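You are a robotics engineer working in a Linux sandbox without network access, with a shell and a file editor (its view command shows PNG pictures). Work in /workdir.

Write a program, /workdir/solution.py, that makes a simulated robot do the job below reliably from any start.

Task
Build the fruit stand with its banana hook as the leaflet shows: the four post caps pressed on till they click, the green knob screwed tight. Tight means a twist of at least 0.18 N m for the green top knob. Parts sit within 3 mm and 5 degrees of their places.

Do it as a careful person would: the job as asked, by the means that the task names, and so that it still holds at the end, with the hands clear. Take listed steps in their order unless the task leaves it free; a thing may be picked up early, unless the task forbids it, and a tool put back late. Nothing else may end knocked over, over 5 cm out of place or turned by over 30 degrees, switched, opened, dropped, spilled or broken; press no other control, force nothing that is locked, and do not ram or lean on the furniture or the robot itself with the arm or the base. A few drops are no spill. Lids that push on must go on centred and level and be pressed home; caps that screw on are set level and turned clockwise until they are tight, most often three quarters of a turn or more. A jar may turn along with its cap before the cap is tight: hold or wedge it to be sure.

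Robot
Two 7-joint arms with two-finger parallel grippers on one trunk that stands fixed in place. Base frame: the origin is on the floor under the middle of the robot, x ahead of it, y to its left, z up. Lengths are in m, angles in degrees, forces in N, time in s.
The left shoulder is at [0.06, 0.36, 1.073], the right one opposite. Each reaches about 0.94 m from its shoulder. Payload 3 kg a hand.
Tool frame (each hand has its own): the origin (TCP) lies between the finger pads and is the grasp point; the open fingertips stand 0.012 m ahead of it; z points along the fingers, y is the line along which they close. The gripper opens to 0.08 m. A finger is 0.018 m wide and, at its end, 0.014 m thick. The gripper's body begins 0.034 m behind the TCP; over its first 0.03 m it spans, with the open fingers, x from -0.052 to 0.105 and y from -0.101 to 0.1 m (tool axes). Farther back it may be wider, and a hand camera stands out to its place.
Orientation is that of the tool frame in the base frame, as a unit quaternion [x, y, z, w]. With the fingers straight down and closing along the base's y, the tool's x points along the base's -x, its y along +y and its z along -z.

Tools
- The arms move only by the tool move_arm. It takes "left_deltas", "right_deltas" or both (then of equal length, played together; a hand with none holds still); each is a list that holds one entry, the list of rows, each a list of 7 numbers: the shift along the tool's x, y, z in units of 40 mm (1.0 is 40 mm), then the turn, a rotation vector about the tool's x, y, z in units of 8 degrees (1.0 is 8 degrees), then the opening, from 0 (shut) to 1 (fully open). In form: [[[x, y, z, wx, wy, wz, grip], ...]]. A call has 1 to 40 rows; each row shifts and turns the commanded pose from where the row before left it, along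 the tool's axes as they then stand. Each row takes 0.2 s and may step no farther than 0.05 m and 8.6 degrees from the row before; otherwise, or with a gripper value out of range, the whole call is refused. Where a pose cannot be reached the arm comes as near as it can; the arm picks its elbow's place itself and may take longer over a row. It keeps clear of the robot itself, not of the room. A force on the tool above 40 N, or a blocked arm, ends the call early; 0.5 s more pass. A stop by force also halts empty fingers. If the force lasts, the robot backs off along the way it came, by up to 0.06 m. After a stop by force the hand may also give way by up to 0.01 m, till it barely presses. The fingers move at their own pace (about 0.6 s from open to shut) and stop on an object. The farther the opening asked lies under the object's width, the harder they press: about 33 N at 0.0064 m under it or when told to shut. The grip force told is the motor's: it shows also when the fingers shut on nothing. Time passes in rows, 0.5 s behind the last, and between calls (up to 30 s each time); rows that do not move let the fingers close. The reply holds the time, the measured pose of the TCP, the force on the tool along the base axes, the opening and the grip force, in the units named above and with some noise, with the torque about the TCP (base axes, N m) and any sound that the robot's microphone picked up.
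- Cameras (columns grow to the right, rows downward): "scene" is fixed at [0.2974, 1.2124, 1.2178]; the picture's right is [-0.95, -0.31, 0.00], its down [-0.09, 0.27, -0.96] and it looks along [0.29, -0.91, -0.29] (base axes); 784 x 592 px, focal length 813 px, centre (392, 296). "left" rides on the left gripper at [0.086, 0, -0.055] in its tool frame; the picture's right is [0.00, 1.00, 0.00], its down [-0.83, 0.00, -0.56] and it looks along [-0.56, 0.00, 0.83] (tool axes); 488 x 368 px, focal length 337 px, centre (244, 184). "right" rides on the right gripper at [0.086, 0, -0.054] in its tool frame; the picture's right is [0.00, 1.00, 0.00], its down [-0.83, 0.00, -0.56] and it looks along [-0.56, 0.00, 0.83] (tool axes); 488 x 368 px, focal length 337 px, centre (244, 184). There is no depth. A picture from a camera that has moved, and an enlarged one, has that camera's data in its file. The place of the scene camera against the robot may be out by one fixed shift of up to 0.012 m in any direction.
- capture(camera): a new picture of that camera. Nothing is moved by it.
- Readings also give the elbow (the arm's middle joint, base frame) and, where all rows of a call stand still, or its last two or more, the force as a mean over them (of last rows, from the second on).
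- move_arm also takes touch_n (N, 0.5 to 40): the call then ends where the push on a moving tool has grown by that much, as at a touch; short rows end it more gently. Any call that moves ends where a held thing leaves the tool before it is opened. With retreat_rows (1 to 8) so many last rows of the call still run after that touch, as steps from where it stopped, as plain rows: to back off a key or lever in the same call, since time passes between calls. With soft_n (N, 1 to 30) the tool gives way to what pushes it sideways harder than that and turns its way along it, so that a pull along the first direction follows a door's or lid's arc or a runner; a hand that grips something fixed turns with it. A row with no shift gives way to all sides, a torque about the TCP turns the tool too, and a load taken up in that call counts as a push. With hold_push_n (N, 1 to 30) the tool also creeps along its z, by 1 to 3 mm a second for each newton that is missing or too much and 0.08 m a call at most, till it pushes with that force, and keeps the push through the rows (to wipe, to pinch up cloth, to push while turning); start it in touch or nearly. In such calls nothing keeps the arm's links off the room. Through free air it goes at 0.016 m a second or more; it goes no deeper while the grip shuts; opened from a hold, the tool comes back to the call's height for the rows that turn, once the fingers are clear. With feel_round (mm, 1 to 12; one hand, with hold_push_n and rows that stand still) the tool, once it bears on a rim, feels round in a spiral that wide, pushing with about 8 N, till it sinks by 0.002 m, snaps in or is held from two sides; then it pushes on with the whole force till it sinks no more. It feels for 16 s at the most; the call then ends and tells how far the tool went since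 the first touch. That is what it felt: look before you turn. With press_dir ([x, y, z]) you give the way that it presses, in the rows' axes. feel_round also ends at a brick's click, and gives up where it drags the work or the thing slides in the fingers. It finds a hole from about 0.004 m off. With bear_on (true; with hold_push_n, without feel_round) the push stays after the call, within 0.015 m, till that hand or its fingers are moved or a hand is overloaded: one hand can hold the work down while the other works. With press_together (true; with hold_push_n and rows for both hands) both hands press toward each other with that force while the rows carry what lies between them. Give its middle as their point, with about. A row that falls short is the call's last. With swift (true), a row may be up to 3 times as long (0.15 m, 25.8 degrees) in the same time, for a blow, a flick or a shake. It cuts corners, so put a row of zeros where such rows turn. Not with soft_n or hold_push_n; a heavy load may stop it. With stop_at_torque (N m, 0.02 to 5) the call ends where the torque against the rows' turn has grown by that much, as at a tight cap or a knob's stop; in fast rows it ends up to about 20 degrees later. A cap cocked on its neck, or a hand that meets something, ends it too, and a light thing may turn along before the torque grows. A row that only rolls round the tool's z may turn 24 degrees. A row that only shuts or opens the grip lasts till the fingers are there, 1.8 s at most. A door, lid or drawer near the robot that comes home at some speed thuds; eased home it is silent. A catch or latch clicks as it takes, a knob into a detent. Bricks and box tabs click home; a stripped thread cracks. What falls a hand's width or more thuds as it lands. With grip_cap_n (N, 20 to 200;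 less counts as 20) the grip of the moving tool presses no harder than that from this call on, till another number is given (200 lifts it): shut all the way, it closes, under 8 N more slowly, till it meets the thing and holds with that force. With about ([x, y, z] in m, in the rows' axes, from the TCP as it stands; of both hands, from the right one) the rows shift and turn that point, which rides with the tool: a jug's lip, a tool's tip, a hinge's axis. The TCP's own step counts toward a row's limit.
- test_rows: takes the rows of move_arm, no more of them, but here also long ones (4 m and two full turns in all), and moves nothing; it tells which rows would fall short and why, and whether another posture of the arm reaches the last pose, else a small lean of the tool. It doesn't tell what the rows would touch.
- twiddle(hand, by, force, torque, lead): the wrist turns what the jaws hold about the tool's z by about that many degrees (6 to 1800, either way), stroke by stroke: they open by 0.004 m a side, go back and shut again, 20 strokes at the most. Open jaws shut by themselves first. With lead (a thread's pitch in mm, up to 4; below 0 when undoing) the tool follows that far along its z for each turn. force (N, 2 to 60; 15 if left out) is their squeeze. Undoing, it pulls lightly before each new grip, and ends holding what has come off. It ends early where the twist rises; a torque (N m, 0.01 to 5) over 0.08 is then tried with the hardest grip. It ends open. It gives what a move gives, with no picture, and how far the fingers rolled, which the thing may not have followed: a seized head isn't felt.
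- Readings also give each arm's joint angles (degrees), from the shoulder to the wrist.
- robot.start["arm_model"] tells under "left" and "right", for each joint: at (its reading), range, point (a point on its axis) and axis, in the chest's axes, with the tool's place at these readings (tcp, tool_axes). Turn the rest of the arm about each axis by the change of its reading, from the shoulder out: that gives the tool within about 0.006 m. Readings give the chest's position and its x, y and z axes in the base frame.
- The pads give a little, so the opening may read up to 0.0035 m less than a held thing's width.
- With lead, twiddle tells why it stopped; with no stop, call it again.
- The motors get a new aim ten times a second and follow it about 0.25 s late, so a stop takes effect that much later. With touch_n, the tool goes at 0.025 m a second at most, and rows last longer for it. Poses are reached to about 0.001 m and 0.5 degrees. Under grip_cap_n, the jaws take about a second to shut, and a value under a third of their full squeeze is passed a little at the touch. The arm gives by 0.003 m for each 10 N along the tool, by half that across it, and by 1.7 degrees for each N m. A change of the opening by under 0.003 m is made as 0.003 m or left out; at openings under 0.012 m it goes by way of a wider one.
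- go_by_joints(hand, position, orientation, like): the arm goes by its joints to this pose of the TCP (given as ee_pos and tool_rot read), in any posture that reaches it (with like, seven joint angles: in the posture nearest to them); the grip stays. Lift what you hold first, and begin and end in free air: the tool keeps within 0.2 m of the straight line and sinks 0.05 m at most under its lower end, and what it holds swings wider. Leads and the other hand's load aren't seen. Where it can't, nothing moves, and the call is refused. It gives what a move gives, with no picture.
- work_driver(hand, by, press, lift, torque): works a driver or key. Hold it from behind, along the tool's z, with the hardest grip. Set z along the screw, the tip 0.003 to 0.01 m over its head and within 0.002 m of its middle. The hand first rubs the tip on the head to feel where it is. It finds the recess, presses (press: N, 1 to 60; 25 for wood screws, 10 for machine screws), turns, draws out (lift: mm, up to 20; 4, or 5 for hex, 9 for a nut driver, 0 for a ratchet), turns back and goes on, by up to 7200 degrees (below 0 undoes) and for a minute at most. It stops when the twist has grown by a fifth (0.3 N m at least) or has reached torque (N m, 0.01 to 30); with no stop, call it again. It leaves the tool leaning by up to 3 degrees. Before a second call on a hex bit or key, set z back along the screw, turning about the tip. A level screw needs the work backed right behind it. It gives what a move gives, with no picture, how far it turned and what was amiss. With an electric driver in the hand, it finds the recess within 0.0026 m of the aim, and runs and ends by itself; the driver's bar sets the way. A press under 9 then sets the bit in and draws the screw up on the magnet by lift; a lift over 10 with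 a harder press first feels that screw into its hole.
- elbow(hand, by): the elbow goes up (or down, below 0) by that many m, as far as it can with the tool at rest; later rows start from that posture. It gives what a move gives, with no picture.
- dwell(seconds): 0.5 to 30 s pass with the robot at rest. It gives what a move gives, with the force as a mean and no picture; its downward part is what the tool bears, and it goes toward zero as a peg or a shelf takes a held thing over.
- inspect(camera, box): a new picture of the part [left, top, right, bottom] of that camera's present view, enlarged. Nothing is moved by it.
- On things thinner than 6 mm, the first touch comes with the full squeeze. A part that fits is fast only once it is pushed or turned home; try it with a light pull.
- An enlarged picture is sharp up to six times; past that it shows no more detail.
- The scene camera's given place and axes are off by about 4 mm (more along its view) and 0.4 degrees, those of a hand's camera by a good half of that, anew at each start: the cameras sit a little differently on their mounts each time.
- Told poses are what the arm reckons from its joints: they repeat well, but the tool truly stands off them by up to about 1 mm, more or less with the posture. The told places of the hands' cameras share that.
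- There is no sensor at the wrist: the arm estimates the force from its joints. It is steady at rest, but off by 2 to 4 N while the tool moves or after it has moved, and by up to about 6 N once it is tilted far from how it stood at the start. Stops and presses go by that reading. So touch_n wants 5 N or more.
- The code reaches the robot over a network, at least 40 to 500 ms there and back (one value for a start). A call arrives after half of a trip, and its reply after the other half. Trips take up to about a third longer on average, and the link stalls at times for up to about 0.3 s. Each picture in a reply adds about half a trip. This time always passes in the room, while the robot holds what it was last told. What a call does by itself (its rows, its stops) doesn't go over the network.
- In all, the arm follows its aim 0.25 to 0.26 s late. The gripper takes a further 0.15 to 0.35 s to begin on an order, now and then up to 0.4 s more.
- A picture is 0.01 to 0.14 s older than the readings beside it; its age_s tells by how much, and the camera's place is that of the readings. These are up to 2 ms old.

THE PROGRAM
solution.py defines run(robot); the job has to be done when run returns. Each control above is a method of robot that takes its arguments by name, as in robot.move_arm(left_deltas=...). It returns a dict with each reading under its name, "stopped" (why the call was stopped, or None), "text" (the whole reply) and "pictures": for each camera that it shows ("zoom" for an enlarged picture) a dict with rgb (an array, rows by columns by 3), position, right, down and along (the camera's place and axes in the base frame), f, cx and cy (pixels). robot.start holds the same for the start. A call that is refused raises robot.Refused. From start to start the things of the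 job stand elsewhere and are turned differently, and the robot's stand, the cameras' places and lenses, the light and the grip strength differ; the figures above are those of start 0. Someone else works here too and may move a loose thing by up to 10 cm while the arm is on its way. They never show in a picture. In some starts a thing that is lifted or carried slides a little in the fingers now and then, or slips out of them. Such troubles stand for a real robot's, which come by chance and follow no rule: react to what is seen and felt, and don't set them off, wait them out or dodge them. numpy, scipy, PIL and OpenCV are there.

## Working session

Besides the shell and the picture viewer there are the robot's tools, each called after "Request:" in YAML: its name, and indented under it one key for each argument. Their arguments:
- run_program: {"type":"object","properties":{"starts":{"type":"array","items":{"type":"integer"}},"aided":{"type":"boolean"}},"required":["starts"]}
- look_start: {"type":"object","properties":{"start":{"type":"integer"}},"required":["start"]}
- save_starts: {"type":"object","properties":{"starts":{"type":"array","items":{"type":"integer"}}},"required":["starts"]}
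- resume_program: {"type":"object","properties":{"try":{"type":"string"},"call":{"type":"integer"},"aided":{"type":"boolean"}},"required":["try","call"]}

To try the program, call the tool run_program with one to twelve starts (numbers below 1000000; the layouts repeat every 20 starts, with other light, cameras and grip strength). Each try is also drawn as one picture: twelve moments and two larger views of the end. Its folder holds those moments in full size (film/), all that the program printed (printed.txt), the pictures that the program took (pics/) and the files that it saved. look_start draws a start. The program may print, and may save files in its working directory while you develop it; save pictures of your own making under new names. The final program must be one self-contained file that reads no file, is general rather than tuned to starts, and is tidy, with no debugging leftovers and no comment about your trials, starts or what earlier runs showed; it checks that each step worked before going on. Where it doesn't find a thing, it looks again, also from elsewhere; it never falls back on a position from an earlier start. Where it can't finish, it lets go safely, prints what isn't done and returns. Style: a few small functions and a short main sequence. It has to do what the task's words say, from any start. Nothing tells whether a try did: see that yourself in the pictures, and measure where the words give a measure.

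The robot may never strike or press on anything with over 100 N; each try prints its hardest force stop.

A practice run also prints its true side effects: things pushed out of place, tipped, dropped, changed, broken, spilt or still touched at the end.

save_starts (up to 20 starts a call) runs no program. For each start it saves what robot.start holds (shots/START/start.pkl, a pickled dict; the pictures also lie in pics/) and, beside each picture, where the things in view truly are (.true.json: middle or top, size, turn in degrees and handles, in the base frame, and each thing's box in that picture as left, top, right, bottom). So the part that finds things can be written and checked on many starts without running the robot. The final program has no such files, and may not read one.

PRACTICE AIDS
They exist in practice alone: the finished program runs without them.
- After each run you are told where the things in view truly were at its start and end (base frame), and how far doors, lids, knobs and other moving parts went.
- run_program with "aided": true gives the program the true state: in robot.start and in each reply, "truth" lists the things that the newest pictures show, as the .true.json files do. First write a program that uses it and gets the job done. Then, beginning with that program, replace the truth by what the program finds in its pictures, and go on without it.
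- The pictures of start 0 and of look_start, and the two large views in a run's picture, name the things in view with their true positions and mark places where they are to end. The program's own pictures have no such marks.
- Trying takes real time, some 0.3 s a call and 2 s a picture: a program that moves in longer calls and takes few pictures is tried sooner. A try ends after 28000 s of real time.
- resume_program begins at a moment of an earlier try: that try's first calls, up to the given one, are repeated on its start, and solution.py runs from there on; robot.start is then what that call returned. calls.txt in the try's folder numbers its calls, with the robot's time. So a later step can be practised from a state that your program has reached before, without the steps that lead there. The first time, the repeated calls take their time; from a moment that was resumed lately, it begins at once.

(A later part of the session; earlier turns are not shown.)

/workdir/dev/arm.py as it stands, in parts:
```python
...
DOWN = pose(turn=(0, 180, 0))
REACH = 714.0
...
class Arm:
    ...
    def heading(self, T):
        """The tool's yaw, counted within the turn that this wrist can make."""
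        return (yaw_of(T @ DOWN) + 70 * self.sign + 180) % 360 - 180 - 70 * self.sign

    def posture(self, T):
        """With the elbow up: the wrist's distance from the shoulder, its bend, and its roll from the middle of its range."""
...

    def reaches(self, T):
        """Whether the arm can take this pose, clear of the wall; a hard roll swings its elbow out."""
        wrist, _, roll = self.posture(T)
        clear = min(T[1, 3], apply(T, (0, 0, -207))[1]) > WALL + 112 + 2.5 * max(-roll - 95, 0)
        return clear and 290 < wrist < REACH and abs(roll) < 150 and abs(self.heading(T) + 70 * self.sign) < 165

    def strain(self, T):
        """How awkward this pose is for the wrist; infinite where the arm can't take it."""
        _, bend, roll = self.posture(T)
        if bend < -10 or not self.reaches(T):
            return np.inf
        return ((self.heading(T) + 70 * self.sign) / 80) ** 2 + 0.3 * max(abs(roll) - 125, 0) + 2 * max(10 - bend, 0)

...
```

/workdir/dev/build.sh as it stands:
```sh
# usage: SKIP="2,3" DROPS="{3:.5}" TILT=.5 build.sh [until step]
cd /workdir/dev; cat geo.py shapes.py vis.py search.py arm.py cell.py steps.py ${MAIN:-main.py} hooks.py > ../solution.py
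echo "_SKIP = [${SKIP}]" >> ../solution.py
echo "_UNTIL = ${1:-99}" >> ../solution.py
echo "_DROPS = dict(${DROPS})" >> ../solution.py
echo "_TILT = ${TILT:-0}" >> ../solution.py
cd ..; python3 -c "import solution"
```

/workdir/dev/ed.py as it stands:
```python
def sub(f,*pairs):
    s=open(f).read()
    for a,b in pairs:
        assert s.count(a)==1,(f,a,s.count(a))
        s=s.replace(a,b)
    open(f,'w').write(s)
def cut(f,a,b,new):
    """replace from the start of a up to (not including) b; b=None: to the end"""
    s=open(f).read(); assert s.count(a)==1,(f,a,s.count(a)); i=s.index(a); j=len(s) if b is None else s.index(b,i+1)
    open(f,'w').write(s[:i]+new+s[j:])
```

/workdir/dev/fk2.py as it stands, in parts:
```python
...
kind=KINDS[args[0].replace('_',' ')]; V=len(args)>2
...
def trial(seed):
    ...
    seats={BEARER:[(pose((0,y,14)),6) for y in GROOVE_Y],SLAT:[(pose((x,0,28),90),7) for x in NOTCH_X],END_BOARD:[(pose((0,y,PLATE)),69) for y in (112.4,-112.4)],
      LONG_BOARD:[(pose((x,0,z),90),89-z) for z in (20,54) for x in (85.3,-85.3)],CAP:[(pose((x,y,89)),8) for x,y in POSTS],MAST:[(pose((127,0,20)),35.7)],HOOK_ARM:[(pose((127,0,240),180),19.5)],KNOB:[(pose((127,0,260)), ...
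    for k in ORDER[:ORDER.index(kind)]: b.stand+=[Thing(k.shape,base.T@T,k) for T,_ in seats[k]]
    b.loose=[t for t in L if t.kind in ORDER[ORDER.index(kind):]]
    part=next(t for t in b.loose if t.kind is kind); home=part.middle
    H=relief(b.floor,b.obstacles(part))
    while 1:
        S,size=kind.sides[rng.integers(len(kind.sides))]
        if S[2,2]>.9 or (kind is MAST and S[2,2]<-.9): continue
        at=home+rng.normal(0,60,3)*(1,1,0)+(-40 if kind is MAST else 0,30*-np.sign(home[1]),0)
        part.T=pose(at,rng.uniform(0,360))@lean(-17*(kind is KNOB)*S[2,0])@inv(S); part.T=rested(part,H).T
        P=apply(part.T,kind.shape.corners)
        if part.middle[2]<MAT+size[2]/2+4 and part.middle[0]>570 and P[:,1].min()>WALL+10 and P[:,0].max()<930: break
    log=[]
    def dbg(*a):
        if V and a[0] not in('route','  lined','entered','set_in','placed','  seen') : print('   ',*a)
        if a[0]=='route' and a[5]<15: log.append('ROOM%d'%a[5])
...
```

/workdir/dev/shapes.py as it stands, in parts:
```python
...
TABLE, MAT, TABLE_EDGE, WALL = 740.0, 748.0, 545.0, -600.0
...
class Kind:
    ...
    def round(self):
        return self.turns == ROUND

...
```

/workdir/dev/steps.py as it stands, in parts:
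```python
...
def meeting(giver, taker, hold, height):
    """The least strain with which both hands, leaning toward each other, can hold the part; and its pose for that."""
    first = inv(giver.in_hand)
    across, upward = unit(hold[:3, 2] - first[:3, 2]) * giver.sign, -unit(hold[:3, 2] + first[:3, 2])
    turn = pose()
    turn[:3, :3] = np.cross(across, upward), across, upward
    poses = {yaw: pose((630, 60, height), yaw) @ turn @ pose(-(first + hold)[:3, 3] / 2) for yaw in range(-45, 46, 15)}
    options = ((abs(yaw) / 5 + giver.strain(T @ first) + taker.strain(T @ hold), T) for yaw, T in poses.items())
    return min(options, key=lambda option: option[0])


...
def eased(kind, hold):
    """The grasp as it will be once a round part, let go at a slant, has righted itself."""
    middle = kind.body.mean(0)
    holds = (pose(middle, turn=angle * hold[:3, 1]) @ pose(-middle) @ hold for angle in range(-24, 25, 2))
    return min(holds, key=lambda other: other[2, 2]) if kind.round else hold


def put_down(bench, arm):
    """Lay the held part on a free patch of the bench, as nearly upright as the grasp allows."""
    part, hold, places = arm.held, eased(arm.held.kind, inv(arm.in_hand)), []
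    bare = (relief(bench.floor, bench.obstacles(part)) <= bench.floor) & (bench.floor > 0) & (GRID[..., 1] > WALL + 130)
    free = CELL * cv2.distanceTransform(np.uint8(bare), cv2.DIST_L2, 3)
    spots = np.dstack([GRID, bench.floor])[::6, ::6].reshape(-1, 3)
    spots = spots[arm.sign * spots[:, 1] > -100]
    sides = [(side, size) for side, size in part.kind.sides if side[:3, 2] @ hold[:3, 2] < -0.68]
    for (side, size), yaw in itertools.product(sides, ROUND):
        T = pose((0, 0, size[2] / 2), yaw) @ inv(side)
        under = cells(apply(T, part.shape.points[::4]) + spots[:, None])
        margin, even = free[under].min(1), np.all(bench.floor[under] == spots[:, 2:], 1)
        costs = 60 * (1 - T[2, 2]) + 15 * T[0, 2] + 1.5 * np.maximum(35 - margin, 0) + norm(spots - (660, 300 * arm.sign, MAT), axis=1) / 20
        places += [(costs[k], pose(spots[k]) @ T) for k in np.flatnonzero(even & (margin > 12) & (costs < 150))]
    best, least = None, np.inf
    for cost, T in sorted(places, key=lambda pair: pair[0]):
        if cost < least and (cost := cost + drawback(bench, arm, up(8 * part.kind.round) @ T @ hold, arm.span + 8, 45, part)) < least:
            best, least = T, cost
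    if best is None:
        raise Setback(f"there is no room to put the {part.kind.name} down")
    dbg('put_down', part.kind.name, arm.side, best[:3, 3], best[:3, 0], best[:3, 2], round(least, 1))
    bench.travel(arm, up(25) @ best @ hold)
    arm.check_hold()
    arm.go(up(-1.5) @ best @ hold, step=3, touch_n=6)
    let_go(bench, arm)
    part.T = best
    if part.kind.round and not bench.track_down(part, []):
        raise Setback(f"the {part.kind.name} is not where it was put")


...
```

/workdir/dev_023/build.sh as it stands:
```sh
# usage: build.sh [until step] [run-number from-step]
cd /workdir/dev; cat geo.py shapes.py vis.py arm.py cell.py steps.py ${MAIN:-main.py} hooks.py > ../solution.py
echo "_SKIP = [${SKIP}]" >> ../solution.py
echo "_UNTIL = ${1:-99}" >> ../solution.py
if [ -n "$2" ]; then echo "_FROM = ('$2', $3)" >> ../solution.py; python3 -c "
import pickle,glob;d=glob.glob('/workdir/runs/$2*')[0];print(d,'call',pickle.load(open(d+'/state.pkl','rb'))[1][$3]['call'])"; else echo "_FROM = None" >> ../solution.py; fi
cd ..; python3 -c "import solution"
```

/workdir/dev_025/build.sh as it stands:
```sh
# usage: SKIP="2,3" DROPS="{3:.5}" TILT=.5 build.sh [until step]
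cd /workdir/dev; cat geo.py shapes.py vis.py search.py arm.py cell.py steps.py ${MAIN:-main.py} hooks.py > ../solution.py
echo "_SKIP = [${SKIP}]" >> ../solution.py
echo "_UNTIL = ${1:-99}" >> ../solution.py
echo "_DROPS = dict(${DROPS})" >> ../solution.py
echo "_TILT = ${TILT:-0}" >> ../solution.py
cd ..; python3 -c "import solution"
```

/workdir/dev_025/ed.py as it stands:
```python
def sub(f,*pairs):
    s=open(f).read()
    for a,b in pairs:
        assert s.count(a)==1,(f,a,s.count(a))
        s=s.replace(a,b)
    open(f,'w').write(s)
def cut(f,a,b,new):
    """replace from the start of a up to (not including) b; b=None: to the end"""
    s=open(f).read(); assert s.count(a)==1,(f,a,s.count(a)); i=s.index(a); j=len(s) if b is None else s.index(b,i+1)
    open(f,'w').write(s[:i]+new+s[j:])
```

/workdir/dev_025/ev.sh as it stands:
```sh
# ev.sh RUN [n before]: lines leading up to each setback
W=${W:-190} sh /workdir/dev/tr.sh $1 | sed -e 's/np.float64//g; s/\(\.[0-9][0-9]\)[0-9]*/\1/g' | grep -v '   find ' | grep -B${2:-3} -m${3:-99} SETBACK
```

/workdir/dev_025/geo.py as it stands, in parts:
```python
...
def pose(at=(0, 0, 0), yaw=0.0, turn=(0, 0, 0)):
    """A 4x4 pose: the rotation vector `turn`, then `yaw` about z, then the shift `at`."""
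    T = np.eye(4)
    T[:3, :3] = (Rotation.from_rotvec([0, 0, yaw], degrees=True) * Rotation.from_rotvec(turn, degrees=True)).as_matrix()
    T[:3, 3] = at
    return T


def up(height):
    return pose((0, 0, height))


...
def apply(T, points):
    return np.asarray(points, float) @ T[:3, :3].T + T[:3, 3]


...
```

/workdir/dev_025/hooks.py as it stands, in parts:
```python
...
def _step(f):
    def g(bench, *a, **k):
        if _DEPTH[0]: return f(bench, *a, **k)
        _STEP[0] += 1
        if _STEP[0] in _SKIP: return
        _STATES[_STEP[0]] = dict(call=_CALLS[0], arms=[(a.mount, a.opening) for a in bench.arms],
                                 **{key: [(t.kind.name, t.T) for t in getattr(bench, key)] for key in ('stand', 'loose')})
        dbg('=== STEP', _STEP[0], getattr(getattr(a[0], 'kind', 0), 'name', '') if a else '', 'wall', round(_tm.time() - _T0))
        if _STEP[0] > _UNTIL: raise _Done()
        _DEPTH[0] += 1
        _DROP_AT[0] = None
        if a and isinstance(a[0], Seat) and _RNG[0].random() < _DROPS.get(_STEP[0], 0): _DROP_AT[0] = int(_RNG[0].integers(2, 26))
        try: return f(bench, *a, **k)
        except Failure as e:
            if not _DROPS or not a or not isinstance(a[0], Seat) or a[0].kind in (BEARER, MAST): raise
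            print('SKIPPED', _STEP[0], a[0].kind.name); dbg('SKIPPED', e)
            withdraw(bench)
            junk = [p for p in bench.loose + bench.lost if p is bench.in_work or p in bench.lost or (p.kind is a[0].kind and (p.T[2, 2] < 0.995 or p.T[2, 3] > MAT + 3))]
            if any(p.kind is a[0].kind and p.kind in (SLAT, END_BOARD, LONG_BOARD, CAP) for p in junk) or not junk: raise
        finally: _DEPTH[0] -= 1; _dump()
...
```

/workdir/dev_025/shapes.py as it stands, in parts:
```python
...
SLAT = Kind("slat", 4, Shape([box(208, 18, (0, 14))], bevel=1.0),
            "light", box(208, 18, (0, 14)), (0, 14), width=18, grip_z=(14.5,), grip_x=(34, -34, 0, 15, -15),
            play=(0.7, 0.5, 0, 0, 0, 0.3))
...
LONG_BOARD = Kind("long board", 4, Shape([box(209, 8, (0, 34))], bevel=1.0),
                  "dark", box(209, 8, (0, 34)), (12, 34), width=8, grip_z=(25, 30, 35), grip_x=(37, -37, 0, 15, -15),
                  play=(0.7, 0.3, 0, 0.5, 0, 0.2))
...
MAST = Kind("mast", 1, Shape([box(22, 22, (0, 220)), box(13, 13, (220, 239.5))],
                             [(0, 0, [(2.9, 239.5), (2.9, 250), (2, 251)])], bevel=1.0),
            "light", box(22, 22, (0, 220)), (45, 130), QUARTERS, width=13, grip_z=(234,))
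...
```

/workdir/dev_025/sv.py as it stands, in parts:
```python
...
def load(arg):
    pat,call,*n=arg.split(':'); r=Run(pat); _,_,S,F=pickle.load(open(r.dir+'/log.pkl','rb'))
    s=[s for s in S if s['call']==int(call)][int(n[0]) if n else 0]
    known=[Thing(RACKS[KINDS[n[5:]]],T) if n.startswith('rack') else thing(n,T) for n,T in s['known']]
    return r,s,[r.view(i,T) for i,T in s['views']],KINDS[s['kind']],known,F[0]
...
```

```bash
cd /workdir/dev; python3 - <<'EOF'
from ed import *
cut('arm.py','    def reaches(self, T):','    def strain','''    def reaches(self, T):
        """Whether the arm can take this pose, clear of the wall and the other arm; a hard roll swings its elbow out."""
        wrist, _, roll = self.posture(T)
        sides = apply(T, [(0, 0, 0), (0, 0, -207)])[:, 1]
        clear = min(sides) > WALL + 112 + 2.5 * max(-roll - 95, 0) and min(self.sign * sides) > -200
        return clear and 290 < wrist < REACH and abs(roll) < 150 and abs(self.heading(T) + 70 * self.sign) < 165

''')
EOF
cat > fkall.sh <<'EOF'
# nominal plans on all layouts, against /tmp/fake_old.txt
cd /workdir/dev; for g in "0 1 2 3 4 5 6 7 8 9" "10 11 12 13 14 15 16 17 18 19"; do OMP_NUM_THREADS=1 python3 fake.py 1 $g > "/tmp/fk_${g%% *}.txt" 2>&1 & done; wait; cat /tmp/fk_0.txt /tmp/fk_10.txt > /tmp/fake_new.txt
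sed 's/cost.*//;s/cpu.*//' /tmp/fake_old.txt > /tmp/f1; sed 's/cost.*//;s/cpu.*//' /tmp/fake_new.txt > /tmp/f2; diff /tmp/f1 /tmp/f2 | cut -c1-150 | head -30; wc -l /tmp/f2
EOF
sh fkall.sh; for k in slat bearer end_board long_board hook_arm; do echo $k; python3 fk2.py $k "range(6)" 2>&1 | cut -c1-150; done
```

```text
400 /tmp/f2
slat
0 ok [716. 415. 757.] [-1.  -0.2  0. ] plan hand 2 s
1 ok [699. 232. 757.] [-0.9  0.4 -0. ] plan put_ plan hand 2 s
2 ok [709. 249. 757.] [-1. -0. -0.] plan hand 1 s
3 ok [702. 327. 757.] [1.  0.1 0. ] plan put_ plan hand 2 s
4 ok [622. 191. 755.] [-0. -0. -1.] plan hand hand put_ plan 3 s
5 ok [763. 196. 757.] [0.7 0.7 0. ] plan put_ plan hand 2 s
bearer
0 ok [ 639. -175.  755.] [ 0.3 -1.  -0. ] plan hand put_ plan 3 s
1 FAIL [ 728. -167.  758.] [ 0. -0. -1.] plan hand there is no room to put the bearer down 3 s
2 ok [ 601. -225.  755.] [-0.7 -0.7 -0. ] plan hand 1 s
3 ok [ 669. -154.  750.] [-0.  0. -1.] plan hand put_ plan hand 3 s
4 FAIL [ 590. -146.  758.] [-0. -0. -1.] plan hand there is no room to put the bearer down 2 s
5 FAIL [ 620. -149.  750.] [ 0. -0. -1.] plan hand there is no room to put the bearer down 3 s
end_board
0 FAIL [879. -77. 744.] [-1.  -0.2  0. ] the end board can't be got at 2 s
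1 ok [875. -74. 774.] [-0. -0. -1.] drag plan hand hand put_ plan 4 s
2 FAIL [ 851. -126.  774.] [-0.  0. -1.] plan hand there is no room to put the end board down 2 s
3 ok [ 873. -155.  782.] [ 0.  0. -1.] plan hand hand 1 s
4 ok [ 854. -105.  774.] [-0.  0. -1.] plan hand hand 1 s
5 FAIL [856. -35. 744.] [-0.9 -0.4 -0. ] the end board can't be got at 1 s
long_board
0 ok [904. 160. 765.] [-0.  0. -1.] drag plan hand hand put_ plan 7 s
1 FAIL [917. 292. 765.] [ 0.  0. -1.] the long board can't be got at 2 s
2 FAIL [897. 239. 765.] [-0. -0. -1.] the long board can't be got at 2 s
3 FAIL [911. 165. 765.] [ 0.  0. -1.] the long board can't be got at 2 s
4 ok [776. 194. 765.] [-0. -0. -1.] plan hand hand put_ plan 3 s
5 ok [873. 230. 765.] [-0. -0. -1.] plan hand hand put_ plan 2 s
hook_arm
0 ok [ 725. -192.  761.] [-0.9 -0.4 -0. ] plan hand put_ plan 3 s
1 ok [ 769. -215.  761.] [0.9 0.4 0. ] plan hand 1 s
2 ok [ 691. -260.  761.] [-0.6  0.8 -0. ] plan hand put_ plan 2 s
3 ok [ 601. -249.  761.] [-0.7  0.8  0. ] plan hand put_ plan 2 s
4 ok [ 723. -282.  761.] [ 0.7  0.7 -0. ] plan hand 1 s
5 ok [ 725. -267.  761.] [ 0.3 -1.  -0. ] plan hand 1 s
```

```bash
cd /workdir/dev; python3 fk2.py bearer "[1,4]" v 2>&1 | cut -c1-230;  python3 fk2.py end_board "[2,3]" v 2>&1 | cut -c1-230; cat > /tmp/x.py <<'EOF'
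from lib import *
class R: start=pickle.load(open('/workdir/shots/0/start.pkl','rb'))
L,Rr=Arm(R,'left'),Arm(R,'right')
for y in (60,0):
 for x in (630,670):
  for yaw in range(-45,46,15):
    out=[]
    for a in (L,Rr):
        for spin in (0,180):
            T=pose((x,y,940),yaw)@pose(turn=(-45*a.sign,0,0))@pose(yaw=spin)@DOWN
            out.append((np.round(a.posture(T)).astype(int).tolist(),round(a.strain(T),0)))
    print(x,y,yaw,*out)
EOF
python3 - < /tmp/x.py | sed 's/np.float64//g'
```

```text
    plan bearer right [ 727.78 -167.22  769.  ] hold [12.  0.  5.] [-0.  0.  1.] cant 0.0 head 18.0 cost 22.3
    hand_over bearer right hold [-60.   -2.   10.5] [ 0.  1. -0.] from [12.  0.  5.] 77.8 strain 25.8 [600.15  80.3  938.76] [ 524.    4. -148.] [546.  40.   3.]
    SETBACK there is no room to put the bearer down
1 FAIL [ 728. -167.  758.] [ 0. -0. -1.] plan hand there is no room to put the bearer down 4 s
    plan bearer right [ 590.22 -146.18  769.  ] hold [-36.  -0.   8.] [0. 0. 1.] cant 0.0 head 126.0 cost 6.6
    hand_over bearer right hold [36.   2.  10.5] [-0. -1.  0.] from [-36.  -0.   8.] 71.8 strain 25.9 [599.62  79.38 939.82] [ 525.    4. -148.] [546.  40.   3.]
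    SETBACK there is no room to put the bearer down
4 FAIL [ 590. -146.  758.] [-0. -0. -1.] plan hand there is no room to put the bearer down 2 s
    plan end board right [ 850.9  -125.54  808.  ] hold [-60.  -0.   8.] [0. 0. 1.] cant 0.0 head 14.0 cost 15.3
    hand_over end board right hold [36.  2. 34.] [-0. -1.  0.] from [-60.  -0.   8.] 71.5 strain 12.4 [586.2   81.99 931.51] [ 552.   13. -150.] [492.  29.   6.]
    SETBACK there is no room to put the end board down
2 FAIL [ 851. -126.  774.] [-0.  0. -1.] plan hand there is no room to put the end board down 3 s
    plan end board right [ 873.08 -154.74  816.  ] hold [-37.29  -0.     5.17] [0.26 0.   0.97] cant 0.0 head -46.0 cost 21.0
    hand_over end board right hold [36. -2. 34.] [-0.  1. -0.] from [-37.29  -0.     5.17] 69.4 strain 11.7 [656.12  84.87 924.15] [548.  27.  16.] [ 492.   12. -149.]
    hand_over end board left hold [-36.   0.  60.] [ 0.  0. -1.] from [36. -2. 34.] 12.5 strain 25.1 [656.23  33.43 948.49] [548.  40.   2.] [ 517.    4. -147.]
3 ok [ 873. -155.  782.] [ 0.  0. -1.] plan hand hand 1 s
630 60 -45 ([620, 50, 1], (0.0)) ([620, 50, -179], inf) ([503, -2, 26], (25.0)) ([503, -2, -154], inf)
630 60 -30 ([580, 41, 5], (0.0)) ([580, 41, -175], inf) ([509, 2, 30], (17.0)) ([509, 2, -150], inf)
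630 60 -15 ([540, 31, 10], (0.0)) ([540, 31, -170], inf) ([524, 9, 27], (3.0)) ([524, 9, -153], inf)
630 60 0 ([504, 20, 14], (1.0)) ([504, 20, -166], inf) ([549, 17, 23], (1.0)) ([549, 17, -157], inf)
630 60 15 ([474, 10, 17], (1.0)) ([474, 10, -163], inf) ([581, 27, 18], (0.0)) ([581, 27, -162], inf)
630 60 30 ([453, 2, 18], (18.0)) ([453, 2, -162], inf) ([619, 38, 15], (0.0)) ([619, 38, -165], inf)
630 60 45 ([442, -4, 13], (31.0)) ([442, -4, -167], inf) ([660, 47, 11], (0.0)) ([660, 47, -169], inf)
670 60 -45 ([659, 52, 5], (0.0)) ([659, 52, -175], inf) ([536, 1, 43], (20.0)) ([536, 1, -137], (22.0))
670 60 -30 ([619, 43, 9], (0.0)) ([619, 43, -171], inf) ([543, 5, 36], (12.0)) ([543, 5, -144], (17.0))
670 60 -15 ([579, 33, 12], (0.0)) ([579, 33, -168], inf) ([559, 12, 31], (1.0)) ([559, 12, -149], (9.0))
670 60 0 ([542, 23, 17], (1.0)) ([542, 23, -163], inf) ([585, 20, 25], (1.0)) ([585, 20, -155], inf)
670 60 15 ([512, 13, 21], (1.0)) ([512, 13, -159], inf) ([618, 30, 22], (0.0)) ([618, 30, -158], inf)
670 60 30 ([490, 5, 24], (12.0)) ([490, 5, -156], inf) ([656, 41, 19], (0.0)) ([656, 41, -161], inf)
670 60 45 ([478, -1, 23], (25.0)) ([478, -1, -157], inf) ([696, 49, 15], (0.0)) ([696, 49, -165], inf)
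630 0 -45 ([637, 49, 6], (0.0)) ([637, 49, -174], inf) ([470, -3, 17], (29.0)) ([470, -3, -163], inf)
630 0 -30 ([597, 38, 9], (0.0)) ([597, 38, -171], inf) ([479, 2, 23], (18.0)) ([479, 2, -157], inf)
630 0 -15 ([558, 28, 14], (0.0)) ([558, 28, -166], inf) ([497, 9, 22], (3.0)) ([497, 9, -158], inf)
630 0 0 ([524, 18, 18], (1.0)) ([524, 18, -162], inf) ([524, 18, 18], (1.0)) ([524, 18, -162], inf)
630 0 15 ([497, 9, 22], (3.0)) ([497, 9, -158], inf) ([558, 28, 14], (0.0)) ([558, 28, -166], inf)
630 0 30 ([479, 2, 23], (18.0)) ([479, 2, -157], inf) ([597, 38, 9], (0.0)) ([597, 38, -171], inf)
630 0 45 ([470, -3, 17], (29.0)) ([470, -3, -163], inf) ([637, 49, 6], (0.0)) ([637, 49, -174], inf)
670 0 -45 ([675, 50, 10], (0.0)) ([675, 50, -170], inf) ([505, 0, 30], (23.0)) ([505, 0, -150], inf)
670 0 -30 ([635, 42, 14], (0.0)) ([635, 42, -166], inf) ([514, 4, 29], (13.0)) ([514, 4, -151], inf)
670 0 -15 ([596, 31, 16], (0.0)) ([596, 31, -164], inf) ([533, 12, 25], (1.0)) ([533, 12, -155], inf)
670 0 0 ([561, 21, 21], (1.0)) ([561, 21, -159], inf) ([561, 21, 21], (1.0)) ([561, 21, -159], inf)
670 0 15 ([533, 12, 25], (1.0)) ([533, 12, -155], inf) ([596, 31, 16], (0.0)) ([596, 31, -164], inf)
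670 0 30 ([514, 4, 29], (13.0)) ([514, 4, -151], inf) ([635, 42, 14], (0.0)) ([635, 42, -166], inf)
670 0 45 ([505, 0, 30], (23.0)) ([505, 0, -150], inf) ([675, 50, 10], (0.0)) ([675, 50, -170], inf)
```

```bash
cd /workdir/dev; cat > /tmp/x.py <<'EOF'
from lib import *
class R: start=pickle.load(open('/workdir/shots/0/start.pkl','rb'))
L,Rr=Arm(R,'left'),Arm(R,'right')
for x,y in ((594,60),(666,60)):
  for r in range(-30,31,10):
    out=[]
    for a in (L,Rr):
        for spin in (0,180):
            T=pose((x,y,940))@pose(turn=(r-45*a.sign,0,0))@pose(yaw=spin)@DOWN
            out.append((np.round(a.posture(T)).astype(int).tolist(),round(a.strain(T),0)))
    print(x,y,r,*out)
EOF
python3 - < /tmp/x.py | sed 's/np.float64//g'
```

```text
594 60 -30 ([463, -1, -14], (23.0)) ([463, -1, 166], inf) ([563, 42, 68], (1.0)) ([563, 42, -112], (2.0))
594 60 -20 ([462, 5, -7], (12.0)) ([462, 5, 173], inf) ([544, 33, 53], (1.0)) ([544, 33, -127], (2.0))
594 60 -10 ([464, 11, 1], (1.0)) ([464, 11, -179], inf) ([529, 24, 36], (1.0)) ([529, 24, -144], (7.0))
594 60 0 ([469, 18, 11], (1.0)) ([469, 18, -169], inf) ([517, 15, 20], (1.0)) ([517, 15, -160], inf)
594 60 10 ([478, 25, 25], (1.0)) ([478, 25, -155], inf) ([509, 6, 7], (8.0)) ([509, 6, -173], inf)
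594 60 20 ([490, 33, 40], (1.0)) ([490, 33, -140], (6.0)) ([504, -2, -3], (24.0)) ([504, -2, 177], inf)
594 60 30 ([504, 40, 56], (1.0)) ([504, 40, -124], (2.0)) ([504, -9, -11], (39.0)) ([504, -9, 169], inf)
666 60 -30 ([533, 2, -7], (18.0)) ([533, 2, 173], inf) ([623, 49, 67], (1.0)) ([623, 49, -113], (2.0))
666 60 -20 ([532, 8, -1], (4.0)) ([532, 8, 179], inf) ([606, 38, 54], (1.0)) ([606, 38, -126], (2.0))
666 60 -10 ([534, 15, 7], (1.0)) ([534, 15, -173], inf) ([592, 29, 39], (1.0)) ([592, 29, -141], (7.0))
666 60 0 ([539, 22, 17], (1.0)) ([539, 22, -163], inf) ([581, 20, 25], (1.0)) ([581, 20, -155], inf)
666 60 10 ([546, 30, 29], (1.0)) ([546, 30, -151], inf) ([573, 11, 13], (1.0)) ([573, 11, -167], inf)
666 60 20 ([557, 38, 42], (1.0)) ([557, 38, -138], (6.0)) ([569, 3, 3], (15.0)) ([569, 3, -177], inf)
666 60 30 ([570, 45, 55], (1.0)) ([570, 45, -125], (2.0)) ([568, -5, -4], (31.0)) ([568, -5, 176], inf)
```

```bash
cd /workdir/dev; python3 - <<'EOF'
from ed import *
sub('steps.py',("up(8 * part.kind.round)","up(8)"),
('''    poses = {yaw: pose((630, 60, height), yaw) @ turn @ pose(-(first + hold)[:3, 3] / 2) for yaw in range(-45, 46, 15)}
    options = ((abs(yaw) / 5 + giver.strain(T @ first) + taker.strain(T @ hold), T) for yaw, T in poses.items())
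''','''    poses = {roll: pose((645, 50, height), turn=(roll, 0, 0)) @ turn @ pose(-(first + hold)[:3, 3] / 2) for roll in range(-21, 22, 7)}
    options = ((abs(roll) / 7 + giver.strain(T @ first) + taker.strain(T @ hold), T) for roll, T in poses.items())
'''))
sub('fk2.py',("if S[2,2]>.9 or (kind is MAST and S[2,2]<-.9): continue","if S[2,2]>.9 or (kind in(MAST,SLAT,LONG_BOARD) and S[2,2]<-.9): continue"))
EOF
(for k in slat bearer end_board; do echo $k; python3 fk2.py $k "range(8)" 2>&1 | cut -c1-150; done > /tmp/a.txt & for k in mast long_board hook_arm; do echo $k; python3 fk2.py $k "range(8)" 2>&1 | cut -c1-150; done > /tmp/b.txt; wait); cat /tmp/a.txt /tmp/b.txt
```

```text
slat
0 ok [716. 415. 757.] [ 1.   0.2 -0. ] plan hand 2 s
1 ok [703. 410. 757.] [1.  0.2 0. ] plan hand 1 s
2 ok [734. 177. 757.] [ 0.3 -0.9 -0. ] plan hand put_ plan 2 s
3 ok [691. 192. 757.] [-0.2 -1.   0. ] plan hand 1 s
4 ok [721. 348. 757.] [-1. -0. -0.] plan hand 1 s
5 ok [706. 281. 757.] [-1.  0. -0.] plan hand 1 s
6 ok [716. 238. 757.] [0.9 0.3 0. ] plan hand put_ plan 2 s
7 ok [709. 269. 757.] [ 1. -0. -0.] plan hand 1 s
bearer
0 ok [ 639. -175.  755.] [ 0.3 -1.  -0. ] plan hand 2 s
1 ok [ 728. -167.  758.] [ 0. -0. -1.] plan hand hand 1 s
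2 ok [ 601. -225.  755.] [-0.7 -0.7 -0. ] plan hand 1 s
3 ok [ 669. -154.  750.] [-0.  0. -1.] plan hand hand 2 s
4 ok [ 590. -146.  758.] [-0. -0. -1.] plan hand hand 1 s
5 ok [ 620. -149.  750.] [ 0. -0. -1.] plan hand hand 2 s
6 ok [ 797. -200.  758.] [ 0.  0. -1.] plan hand hand 2 s
7 ok [ 581. -158.  755.] [0.8 0.6 0. ] plan hand 1 s
end_board
0 FAIL [879. -77. 744.] [-1.  -0.2  0. ] the end board can't be got at 2 s
1 ok [875. -74. 774.] [-0. -0. -1.] drag plan hand hand 4 s
   UNREACHED rows 1 right [693.    41.21 909.63]
2 ok [ 851. -126.  774.] [-0.  0. -1.] plan hand hand 1 s
3 ok [ 873. -155.  782.] [ 0.  0. -1.] plan hand hand 1 s
4 ok [ 854. -105.  774.] [-0.  0. -1.] plan hand hand 1 s
5 FAIL [856. -35. 744.] [-0.9 -0.4 -0. ] the end board can't be got at 1 s
   UNREACHED rows 6 right [681.    41.21 909.63]
6 ok [ 787. -233.  782.] [ 0.  0. -1.] plan hand hand 2 s
7 ok [ 809. -143.  782.] [-0.  0. -1.] plan hand hand 1 s
mast
0 ok [ 688. -344.  759.] [ 0.9 -0.4  0. ] plan hand 3 s
1 ok [ 819. -449.  759.] [-0.9 -0.4  0. ] plan hand 2 s
2 ok [ 774. -380.  759.] [-0.8 -0.6 -0. ] plan hand 1 s
3 ok [ 684. -369.  759.] [-0.8 -0.7  0. ] plan hand 1 s
4 ok [ 777. -347.  759.] [1.  0.3 0. ] plan hand 1 s
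5 ok [ 725. -366.  759.] [ 0.9  0.3 -0. ] plan hand 1 s
6 ok [ 836. -422.  759.] [-0.2  1.   0. ] plan hand 1 s
7 ok [ 687. -365.  759.] [-1.  -0.3  0. ] plan hand 1 s
long_board
0 ok [816. 187. 752.] [-0.1  1.  -0. ] plan hand 2 s
1 FAIL [901. 171. 752.] [-1. -0. -0.] the long board can't be got at 2 s
2 ok [706. 250. 752.] [ 1.  -0.2  0. ] plan hand put_ plan 3 s
3 ok [792. 191. 752.] [-0.1 -1.   0. ] plan hand 1 s
4 ok [689. 376. 752.] [ 1.  0. -0.] plan hand 1 s
5 ok [811. 173. 752.] [ 0.1 -1.  -0. ] plan hand 1 s
6 FAIL [912. 346. 752.] [-1. -0. -0.] the long board can't be got at 2 s
7 ok [766. 157. 752.] [ 0.4  0.9 -0. ] plan hand 1 s
hook_arm
0 ok [ 725. -192.  761.] [-0.9 -0.4 -0. ] plan hand 2 s
1 ok [ 769. -215.  761.] [0.9 0.4 0. ] plan hand 1 s
2 ok [ 691. -260.  761.] [-0.6  0.8 -0. ] plan hand 1 s
3 ok [ 601. -249.  761.] [-0.7  0.8  0. ] plan hand 2 s
4 ok [ 723. -282.  761.] [ 0.7  0.7 -0. ] plan hand 1 s
5 ok [ 725. -267.  761.] [ 0.3 -1.  -0. ] plan hand 1 s
6 ok [ 747. -309.  761.] [ 1.   0.2 -0. ] plan hand 1 s
7 ok [ 735. -247.  761.] [-1.  -0.3 -0. ] plan hand 1 s
```

```bash
cd /workdir
sed -i 's/_DROP_AT\[0\] = int(_RNG\[0\].integers(2, 26))/_DROP_AT[0] = int(_RNG[0].integers(6, 22))/' dev/hooks.py; DROPS="{4:.3,7:.2,17:.5,20:1,22:.5}" TILT=0.6 sh dev/build.sh
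```

```text
(no output)
```

Request:
run_program:
  starts: [107,108,109,110,111,114]

```text
start 107: the program ran to its end; ended at 1750 s after 781 calls; force stops 0; side effects: none; picture: runs/026_start107/film.png
truly, at the start (base frame, m): bamboo base with posts middle [0.735, 0.02, 0.788], turned -90.0 degrees; long dark board middle [0.867, 0.309, 0.765], turned -92.0 degrees; floor slat middle [0.713, 0.315, 0.755], turned -92.0 degrees; long dark board middle [0.829, 0.311, 0.765], turned -92.0 degrees; floor slat middle [0.669, 0.317, 0.755], turned -92.0 degrees; long dark board middle [0.791, 0.312, 0.765], turned -92.0 degrees; floor slat middle [0.625, 0.319, 0.755], turned -92.0 degrees; long dark board middle [0.753, 0.314, 0.765], turned -92.0 degrees; floor slat middle [0.581, 0.321, 0.755], turned -92.0 degrees; end board with hand slot middle [0.86, -0.231, 0.782], turned -91.0 degrees; notched bearer middle [0.701, -0.16, 0.758], turned -91.0 degrees; end board with hand slot middle [0.82, -0.231, 0.782], turned -91.0 degrees; notched bearer middle [0.7, -0.205, 0.758], turned -91.0 degrees; mast middle [0.838, -0.381, 0.873], turned -91.0 degrees; banana hook arm middle [0.698, -0.26, 0.76], turned -91.0 degrees; green top knob middle [0.609, -0.358, 0.761], turned -91.0 degrees
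truly, at the end (base frame, m): bamboo base with posts middle [0.643, 0.0, 0.788], turned -90.0 degrees; long dark board middle [0.536, 0.0, 0.811], turned -90.0 degrees; floor slat middle [0.567, 0.0, 0.775], turned -90.0 degrees; long dark board middle [0.706, 0.001, 0.811], turned -90.0 degrees; floor slat middle [0.604, 0.0, 0.775], turned -90.0 degrees; long dark board middle [0.535, -0.001, 0.777], turned -90.0 degrees; floor slat middle [0.64, 0.0, 0.775], turned -90.0 degrees; long dark board middle [0.705, 0.0, 0.777], turned -90.0 degrees; floor slat middle [0.675, 0.0, 0.775], turned -90.0 degrees; end board with hand slot middle [0.621, -0.112, 0.794], turned -180.0 degrees; notched bearer middle [0.621, -0.06, 0.764], turned -90.0 degrees; end board with hand slot middle [0.621, 0.112, 0.794], turned -180.0 degrees; notched bearer middle [0.621, 0.061, 0.764], turned -90.0 degrees; mast middle [0.746, -0.165, 0.775], turned -19.0 degrees; banana hook arm middle [0.702, -0.27, 0.76], turned -91.0 degrees; green top knob middle [0.609, -0.358, 0.761], turned -91.0 degrees
Setback: the left arm stopped on its way: stopped in row 9 (left hand): the held thing left the too
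Setback: the right arm stopped on its way: test drop
Setback: the right arm stopped on its way: test drop
Setback: the mast can't be got at
Setback: the mast can't be got at
Setback: the mast can't be got at
Setback: the mast can't be got at
Setback: the mast can't be got at
Stopped: a step went wrong six times. Not built in: knob (1), mast (1), hook arm (1).

start 108: the program ran to its end; ended at 2789 s after 1321 calls; force stops 0; side effects: none; picture: runs/026_start108/film.png
truly, at the start (base frame, m): bamboo base with posts middle [0.749, 0.034, 0.788], turned -90.0 degrees; long dark board middle [0.867, 0.325, 0.765], turned -90.0 degrees; floor slat middle [0.713, 0.325, 0.755], turned -90.0 degrees; long dark board middle [0.829, 0.325, 0.765], turned -90.0 degrees; floor slat middle [0.669, 0.325, 0.755], turned -90.0 degrees; long dark board middle [0.791, 0.325, 0.765], turned -90.0 degrees; floor slat middle [0.625, 0.325, 0.755], turned -90.0 degrees; long dark board middle [0.753, 0.325, 0.765], turned -90.0 degrees; floor slat middle [0.581, 0.325, 0.755], turned -90.0 degrees; end board with hand slot middle [0.87, -0.233, 0.782], turned -92.0 degrees; notched bearer middle [0.712, -0.158, 0.758], turned -92.0 degrees; end board with hand slot middle [0.83, -0.232, 0.782], turned -92.0 degrees; notched bearer middle [0.711, -0.203, 0.758], turned -92.0 degrees; mast middle [0.845, -0.382, 0.873], turned -92.0 degrees; banana hook arm middle [0.707, -0.258, 0.76], turned -92.0 degrees; green top knob middle [0.616, -0.355, 0.761], turned -92.0 degrees
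truly, at the end (base frame, m): bamboo base with posts middle [0.748, 0.035, 0.788], turned -90.0 degrees; long dark board middle [0.641, 0.035, 0.811], turned -90.0 degrees; floor slat middle [0.672, 0.035, 0.775], turned -91.0 degrees; long dark board middle [0.81, 0.034, 0.811], turned -90.0 degrees; floor slat middle [0.708, 0.035, 0.775], turned -90.0 degrees; long dark board middle [0.64, 0.035, 0.777], turned -91.0 degrees; floor slat middle [0.744, 0.034, 0.775], turned -91.0 degrees; long dark board middle [0.81, 0.033, 0.777], turned -90.0 degrees; floor slat middle [0.779, 0.034, 0.775], turned -90.0 degrees; end board with hand slot middle [0.725, -0.078, 0.794], turned 180.0 degrees; notched bearer middle [0.725, -0.026, 0.764], turned 90.0 degrees; end board with hand slot middle [0.727, 0.147, 0.794], turned 180.0 degrees; notched bearer middle [0.726, 0.094, 0.764], turned -90.0 degrees; mast middle [0.848, 0.034, 0.886], turned 90.0 degrees; banana hook arm middle [0.783, 0.035, 0.99], turned -91.0 degrees; green top knob middle [0.844, 0.034, 1.014], turned -5.0 degrees
Setback: the right arm stopped on its way: test drop
Setback: the left arm stopped on its way: test drop
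Setback: the fingers met something over the slat
Setback: the fingers met something over the slat
Setback: the fingers met something over the slat
Setback: the right arm stopped on its way: test drop
Setback: the fingers met something over the cap
Setback: the cap is not in the right hand
Setback: the right arm stopped on its way: test drop
Setback: the right arm stopped on its way: test drop
The fruit stand is built.

start 109: the program ran to its end; ended at 1580 s after 830 calls; force stops 0; side effects: none; picture: runs/026_start109/film.png
truly, at the start (base frame, m): bamboo base with posts middle [0.787, 0.013, 0.788], turned -89.0 degrees; long dark board middle [0.867, 0.325, 0.765], turned -90.0 degrees; floor slat middle [0.713, 0.325, 0.755], turned -90.0 degrees; long dark board middle [0.829, 0.325, 0.765], turned -90.0 degrees; floor slat middle [0.669, 0.325, 0.755], turned -90.0 degrees; long dark board middle [0.791, 0.325, 0.765], turned -90.0 degrees; floor slat middle [0.625, 0.325, 0.755], turned -90.0 degrees; long dark board middle [0.753, 0.325, 0.765], turned -90.0 degrees; floor slat middle [0.581, 0.325, 0.755], turned -90.0 degrees; end board with hand slot middle [0.865, -0.235, 0.782], turned -90.0 degrees; notched bearer middle [0.705, -0.165, 0.758], turned -90.0 degrees; end board with hand slot middle [0.825, -0.235, 0.782], turned -90.0 degrees; notched bearer middle [0.705, -0.21, 0.758], turned -90.0 degrees; mast middle [0.845, -0.385, 0.873], turned -90.0 degrees; banana hook arm middle [0.703, -0.265, 0.76], turned -90.0 degrees; green top knob middle [0.615, -0.365, 0.761], turned -90.0 degrees
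truly, at the end (base frame, m): bamboo base with posts middle [0.786, 0.013, 0.788], turned -89.0 degrees; long dark board middle [0.678, 0.011, 0.811], turned -89.0 degrees; floor slat middle [0.709, 0.012, 0.775], turned -90.0 degrees; long dark board middle [0.848, 0.013, 0.811], turned -89.0 degrees; floor slat middle [0.745, 0.013, 0.775], turned -89.0 degrees; long dark board middle [0.678, 0.011, 0.777], turned -89.0 degrees; floor slat middle [0.781, 0.013, 0.775], turned -89.0 degrees; long dark board middle [0.848, 0.013, 0.777], turned -89.0 degrees; floor slat middle [0.816, 0.013, 0.775], turned -89.0 degrees; end board with hand slot middle [0.764, -0.099, 0.794], turned -179.0 degrees; notched bearer middle [0.762, 0.073, 0.764], turned -89.0 degrees; end board with hand slot middle [0.762, 0.125, 0.794], turned -179.0 degrees; notched bearer middle [0.764, -0.047, 0.764], turned -89.0 degrees; mast middle [0.886, 0.014, 0.886], turned 1.0 degrees; banana hook arm middle [0.821, 0.014, 0.99], turned -90.0 degrees; green top knob middle [0.882, 0.014, 1.014], turned -178.0 degrees
Setback: the bearer is not where it was
Setback: the right arm stopped on its way: test drop
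Setback: the right arm stopped on its way: test drop
Setback: the right arm stopped on its way: test drop
The fruit stand is built.

start 110: the program ran to its end; ended at 1808 s after 818 calls; force stops 0; side effects: none; picture: runs/026_start110/film.png
truly, at the start (base frame, m): bamboo base with posts middle [0.76, 0.023, 0.788], turned -88.0 degrees; long dark board middle [0.867, 0.325, 0.765], turned -90.0 degrees; floor slat middle [0.713, 0.325, 0.755], turned -90.0 degrees; long dark board middle [0.829, 0.325, 0.765], turned -90.0 degrees; floor slat middle [0.669, 0.325, 0.755], turned -90.0 degrees; long dark board middle [0.791, 0.325, 0.765], turned -90.0 degrees; floor slat middle [0.625, 0.325, 0.755], turned -90.0 degrees; long dark board middle [0.753, 0.325, 0.765], turned -90.0 degrees; floor slat middle [0.581, 0.325, 0.755], turned -90.0 degrees; end board with hand slot middle [0.859, -0.227, 0.782], turned -89.0 degrees; notched bearer middle [0.698, -0.159, 0.758], turned -89.0 degrees; end board with hand slot middle [0.819, -0.227, 0.782], turned -89.0 degrees; notched bearer middle [0.699, -0.204, 0.758], turned -89.0 degrees; mast middle [0.841, -0.377, 0.873], turned -89.0 degrees; banana hook arm middle [0.697, -0.259, 0.76], turned -89.0 degrees; green top knob middle [0.61, -0.36, 0.761], turned -89.0 degrees
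truly, at the end (base frame, m): bamboo base with posts middle [0.759, 0.023, 0.788], turned -87.0 degrees; long dark board middle [0.651, 0.017, 0.811], turned -87.0 degrees; floor slat middle [0.683, 0.019, 0.775], turned -87.0 degrees; long dark board middle [0.821, 0.025, 0.811], turned -87.0 degrees; floor slat middle [0.719, 0.021, 0.775], turned -88.0 degrees; long dark board middle [0.652, 0.016, 0.777], turned -87.0 degrees; floor slat middle [0.755, 0.022, 0.775], turned -87.0 degrees; long dark board middle [0.822, 0.024, 0.777], turned -87.0 degrees; floor slat middle [0.791, 0.024, 0.775], turned -87.0 degrees; end board with hand slot middle [0.743, -0.09, 0.794], turned -177.0 degrees; notched bearer middle [0.739, -0.039, 0.764], turned -87.0 degrees; end board with hand slot middle [0.731, 0.134, 0.794], turned -178.0 degrees; notched bearer middle [0.734, 0.082, 0.764], turned -87.0 degrees; mast middle [0.859, 0.027, 0.886], turned -87.0 degrees; banana hook arm middle [0.793, 0.026, 0.99], turned -88.0 degrees; green top knob middle [0.855, 0.027, 1.014], turned 121.0 degrees
Setback: the slat is not in the left hand
Setback: the right arm stopped on its way: test drop
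Setback: the right arm stopped on its way: test drop
The fruit stand is built.

start 111: the program ran to its end; ended at 1417 s after 719 calls; force stops 0; side effects: none; picture: runs/026_start111/film.png
truly, at the start (base frame, m): bamboo base with posts middle [0.762, 0.013, 0.788], turned -88.0 degrees; long dark board middle [0.867, 0.325, 0.765], turned -90.0 degrees; floor slat middle [0.713, 0.325, 0.755], turned -90.0 degrees; long dark board middle [0.829, 0.325, 0.765], turned -90.0 degrees; floor slat middle [0.669, 0.325, 0.755], turned -90.0 degrees; long dark board middle [0.791, 0.325, 0.765], turned -90.0 degrees; floor slat middle [0.625, 0.325, 0.755], turned -90.0 degrees; long dark board middle [0.753, 0.325, 0.765], turned -90.0 degrees; floor slat middle [0.581, 0.325, 0.755], turned -90.0 degrees; end board with hand slot middle [0.866, -0.241, 0.782], turned -93.0 degrees; notched bearer middle [0.709, -0.164, 0.758], turned -93.0 degrees; end board with hand slot middle [0.826, -0.239, 0.782], turned -93.0 degrees; notched bearer middle [0.707, -0.209, 0.758], turned -93.0 degrees; mast middle [0.839, -0.39, 0.873], turned -93.0 degrees; banana hook arm middle [0.702, -0.264, 0.76], turned -93.0 degrees; green top knob middle [0.61, -0.36, 0.761], turned -93.0 degrees
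truly, at the end (base frame, m): bamboo base with posts middle [0.76, 0.013, 0.788], turned -88.0 degrees; long dark board middle [0.652, 0.011, 0.811], turned -88.0 degrees; floor slat middle [0.683, 0.01, 0.775], turned -89.0 degrees; long dark board middle [0.822, 0.013, 0.811], turned -88.0 degrees; floor slat middle [0.719, 0.012, 0.775], turned -89.0 degrees; long dark board middle [0.652, 0.01, 0.777], turned -88.0 degrees; floor slat middle [0.755, 0.012, 0.775], turned -89.0 degrees; long dark board middle [0.822, 0.014, 0.777], turned -88.0 degrees; floor slat middle [0.791, 0.013, 0.775], turned -89.0 degrees; end board with hand slot middle [0.741, -0.1, 0.794], turned -178.0 degrees; notched bearer middle [0.738, -0.048, 0.764], turned -88.0 degrees; end board with hand slot middle [0.734, 0.124, 0.794], turned -179.0 degrees; notched bearer middle [0.736, 0.072, 0.764], turned -89.0 degrees; mast middle [0.86, 0.016, 0.886], turned 92.0 degrees; banana hook arm middle [0.795, 0.014, 0.99], turned -89.0 degrees; green top knob middle [0.856, 0.016, 1.014], turned 179.0 degrees
Setback: the right arm stopped on its way: test drop
Setback: the right arm stopped on its way: test drop
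The fruit stand is built.

start 114: the program ran to its end; ended at 1720 s after 809 calls; force stops 0; side effects: none; picture: runs/026_start114/film.png
truly, at the start (base frame, m): bamboo base with posts middle [0.77, 0.019, 0.788], turned -86.0 degrees; long dark board middle [0.87, 0.314, 0.765], turned -91.0 degrees; floor slat middle [0.716, 0.317, 0.755], turned -91.0 degrees; long dark board middle [0.832, 0.314, 0.765], turned -91.0 degrees; floor slat middle [0.672, 0.318, 0.755], turned -91.0 degrees; long dark board middle [0.794, 0.315, 0.765], turned -91.0 degrees; floor slat middle [0.628, 0.319, 0.755], turned -91.0 degrees; long dark board middle [0.756, 0.316, 0.765], turned -91.0 degrees; floor slat middle [0.584, 0.32, 0.755], turned -91.0 degrees; end board with hand slot middle [0.865, -0.229, 0.782], turned -86.0 degrees; notched bearer middle [0.701, -0.17, 0.758], turned -86.0 degrees; end board with hand slot middle [0.825, -0.232, 0.782], turned -86.0 degrees; notched bearer middle [0.704, -0.215, 0.758], turned -86.0 degrees; mast middle [0.855, -0.38, 0.873], turned -86.0 degrees; banana hook arm middle [0.705, -0.27, 0.76], turned -86.0 degrees; green top knob middle [0.625, -0.376, 0.761], turned -86.0 degrees
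truly, at the end (base frame, m): bamboo base with posts middle [0.769, 0.019, 0.788], turned -86.0 degrees; long dark board middle [0.662, 0.011, 0.811], turned -86.0 degrees; floor slat middle [0.693, 0.013, 0.775], turned -86.0 degrees; long dark board middle [0.831, 0.023, 0.811], turned -86.0 degrees; floor slat middle [0.729, 0.016, 0.775], turned -86.0 degrees; long dark board middle [0.661, 0.01, 0.777], turned -86.0 degrees; floor slat middle [0.765, 0.018, 0.775], turned -86.0 degrees; long dark board middle [0.831, 0.023, 0.777], turned -86.0 degrees; floor slat middle [0.8, 0.021, 0.775], turned -86.0 degrees; end board with hand slot middle [0.755, -0.094, 0.794], turned -176.0 degrees; notched bearer middle [0.751, -0.043, 0.764], turned -86.0 degrees; end board with hand slot middle [0.737, 0.129, 0.794], turned -176.0 degrees; notched bearer middle [0.742, 0.077, 0.764], turned -86.0 degrees; mast middle [0.869, 0.027, 0.886], turned 94.0 degrees; banana hook arm middle [0.803, 0.023, 0.99], turned -87.0 degrees; green top knob middle [0.865, 0.027, 1.014], turned -59.0 degrees
Setback: the cap is not where it was
Setback: the right arm stopped on its way: test drop
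Setback: the right arm stopped on its way: test drop
The fruit stand is built.
```

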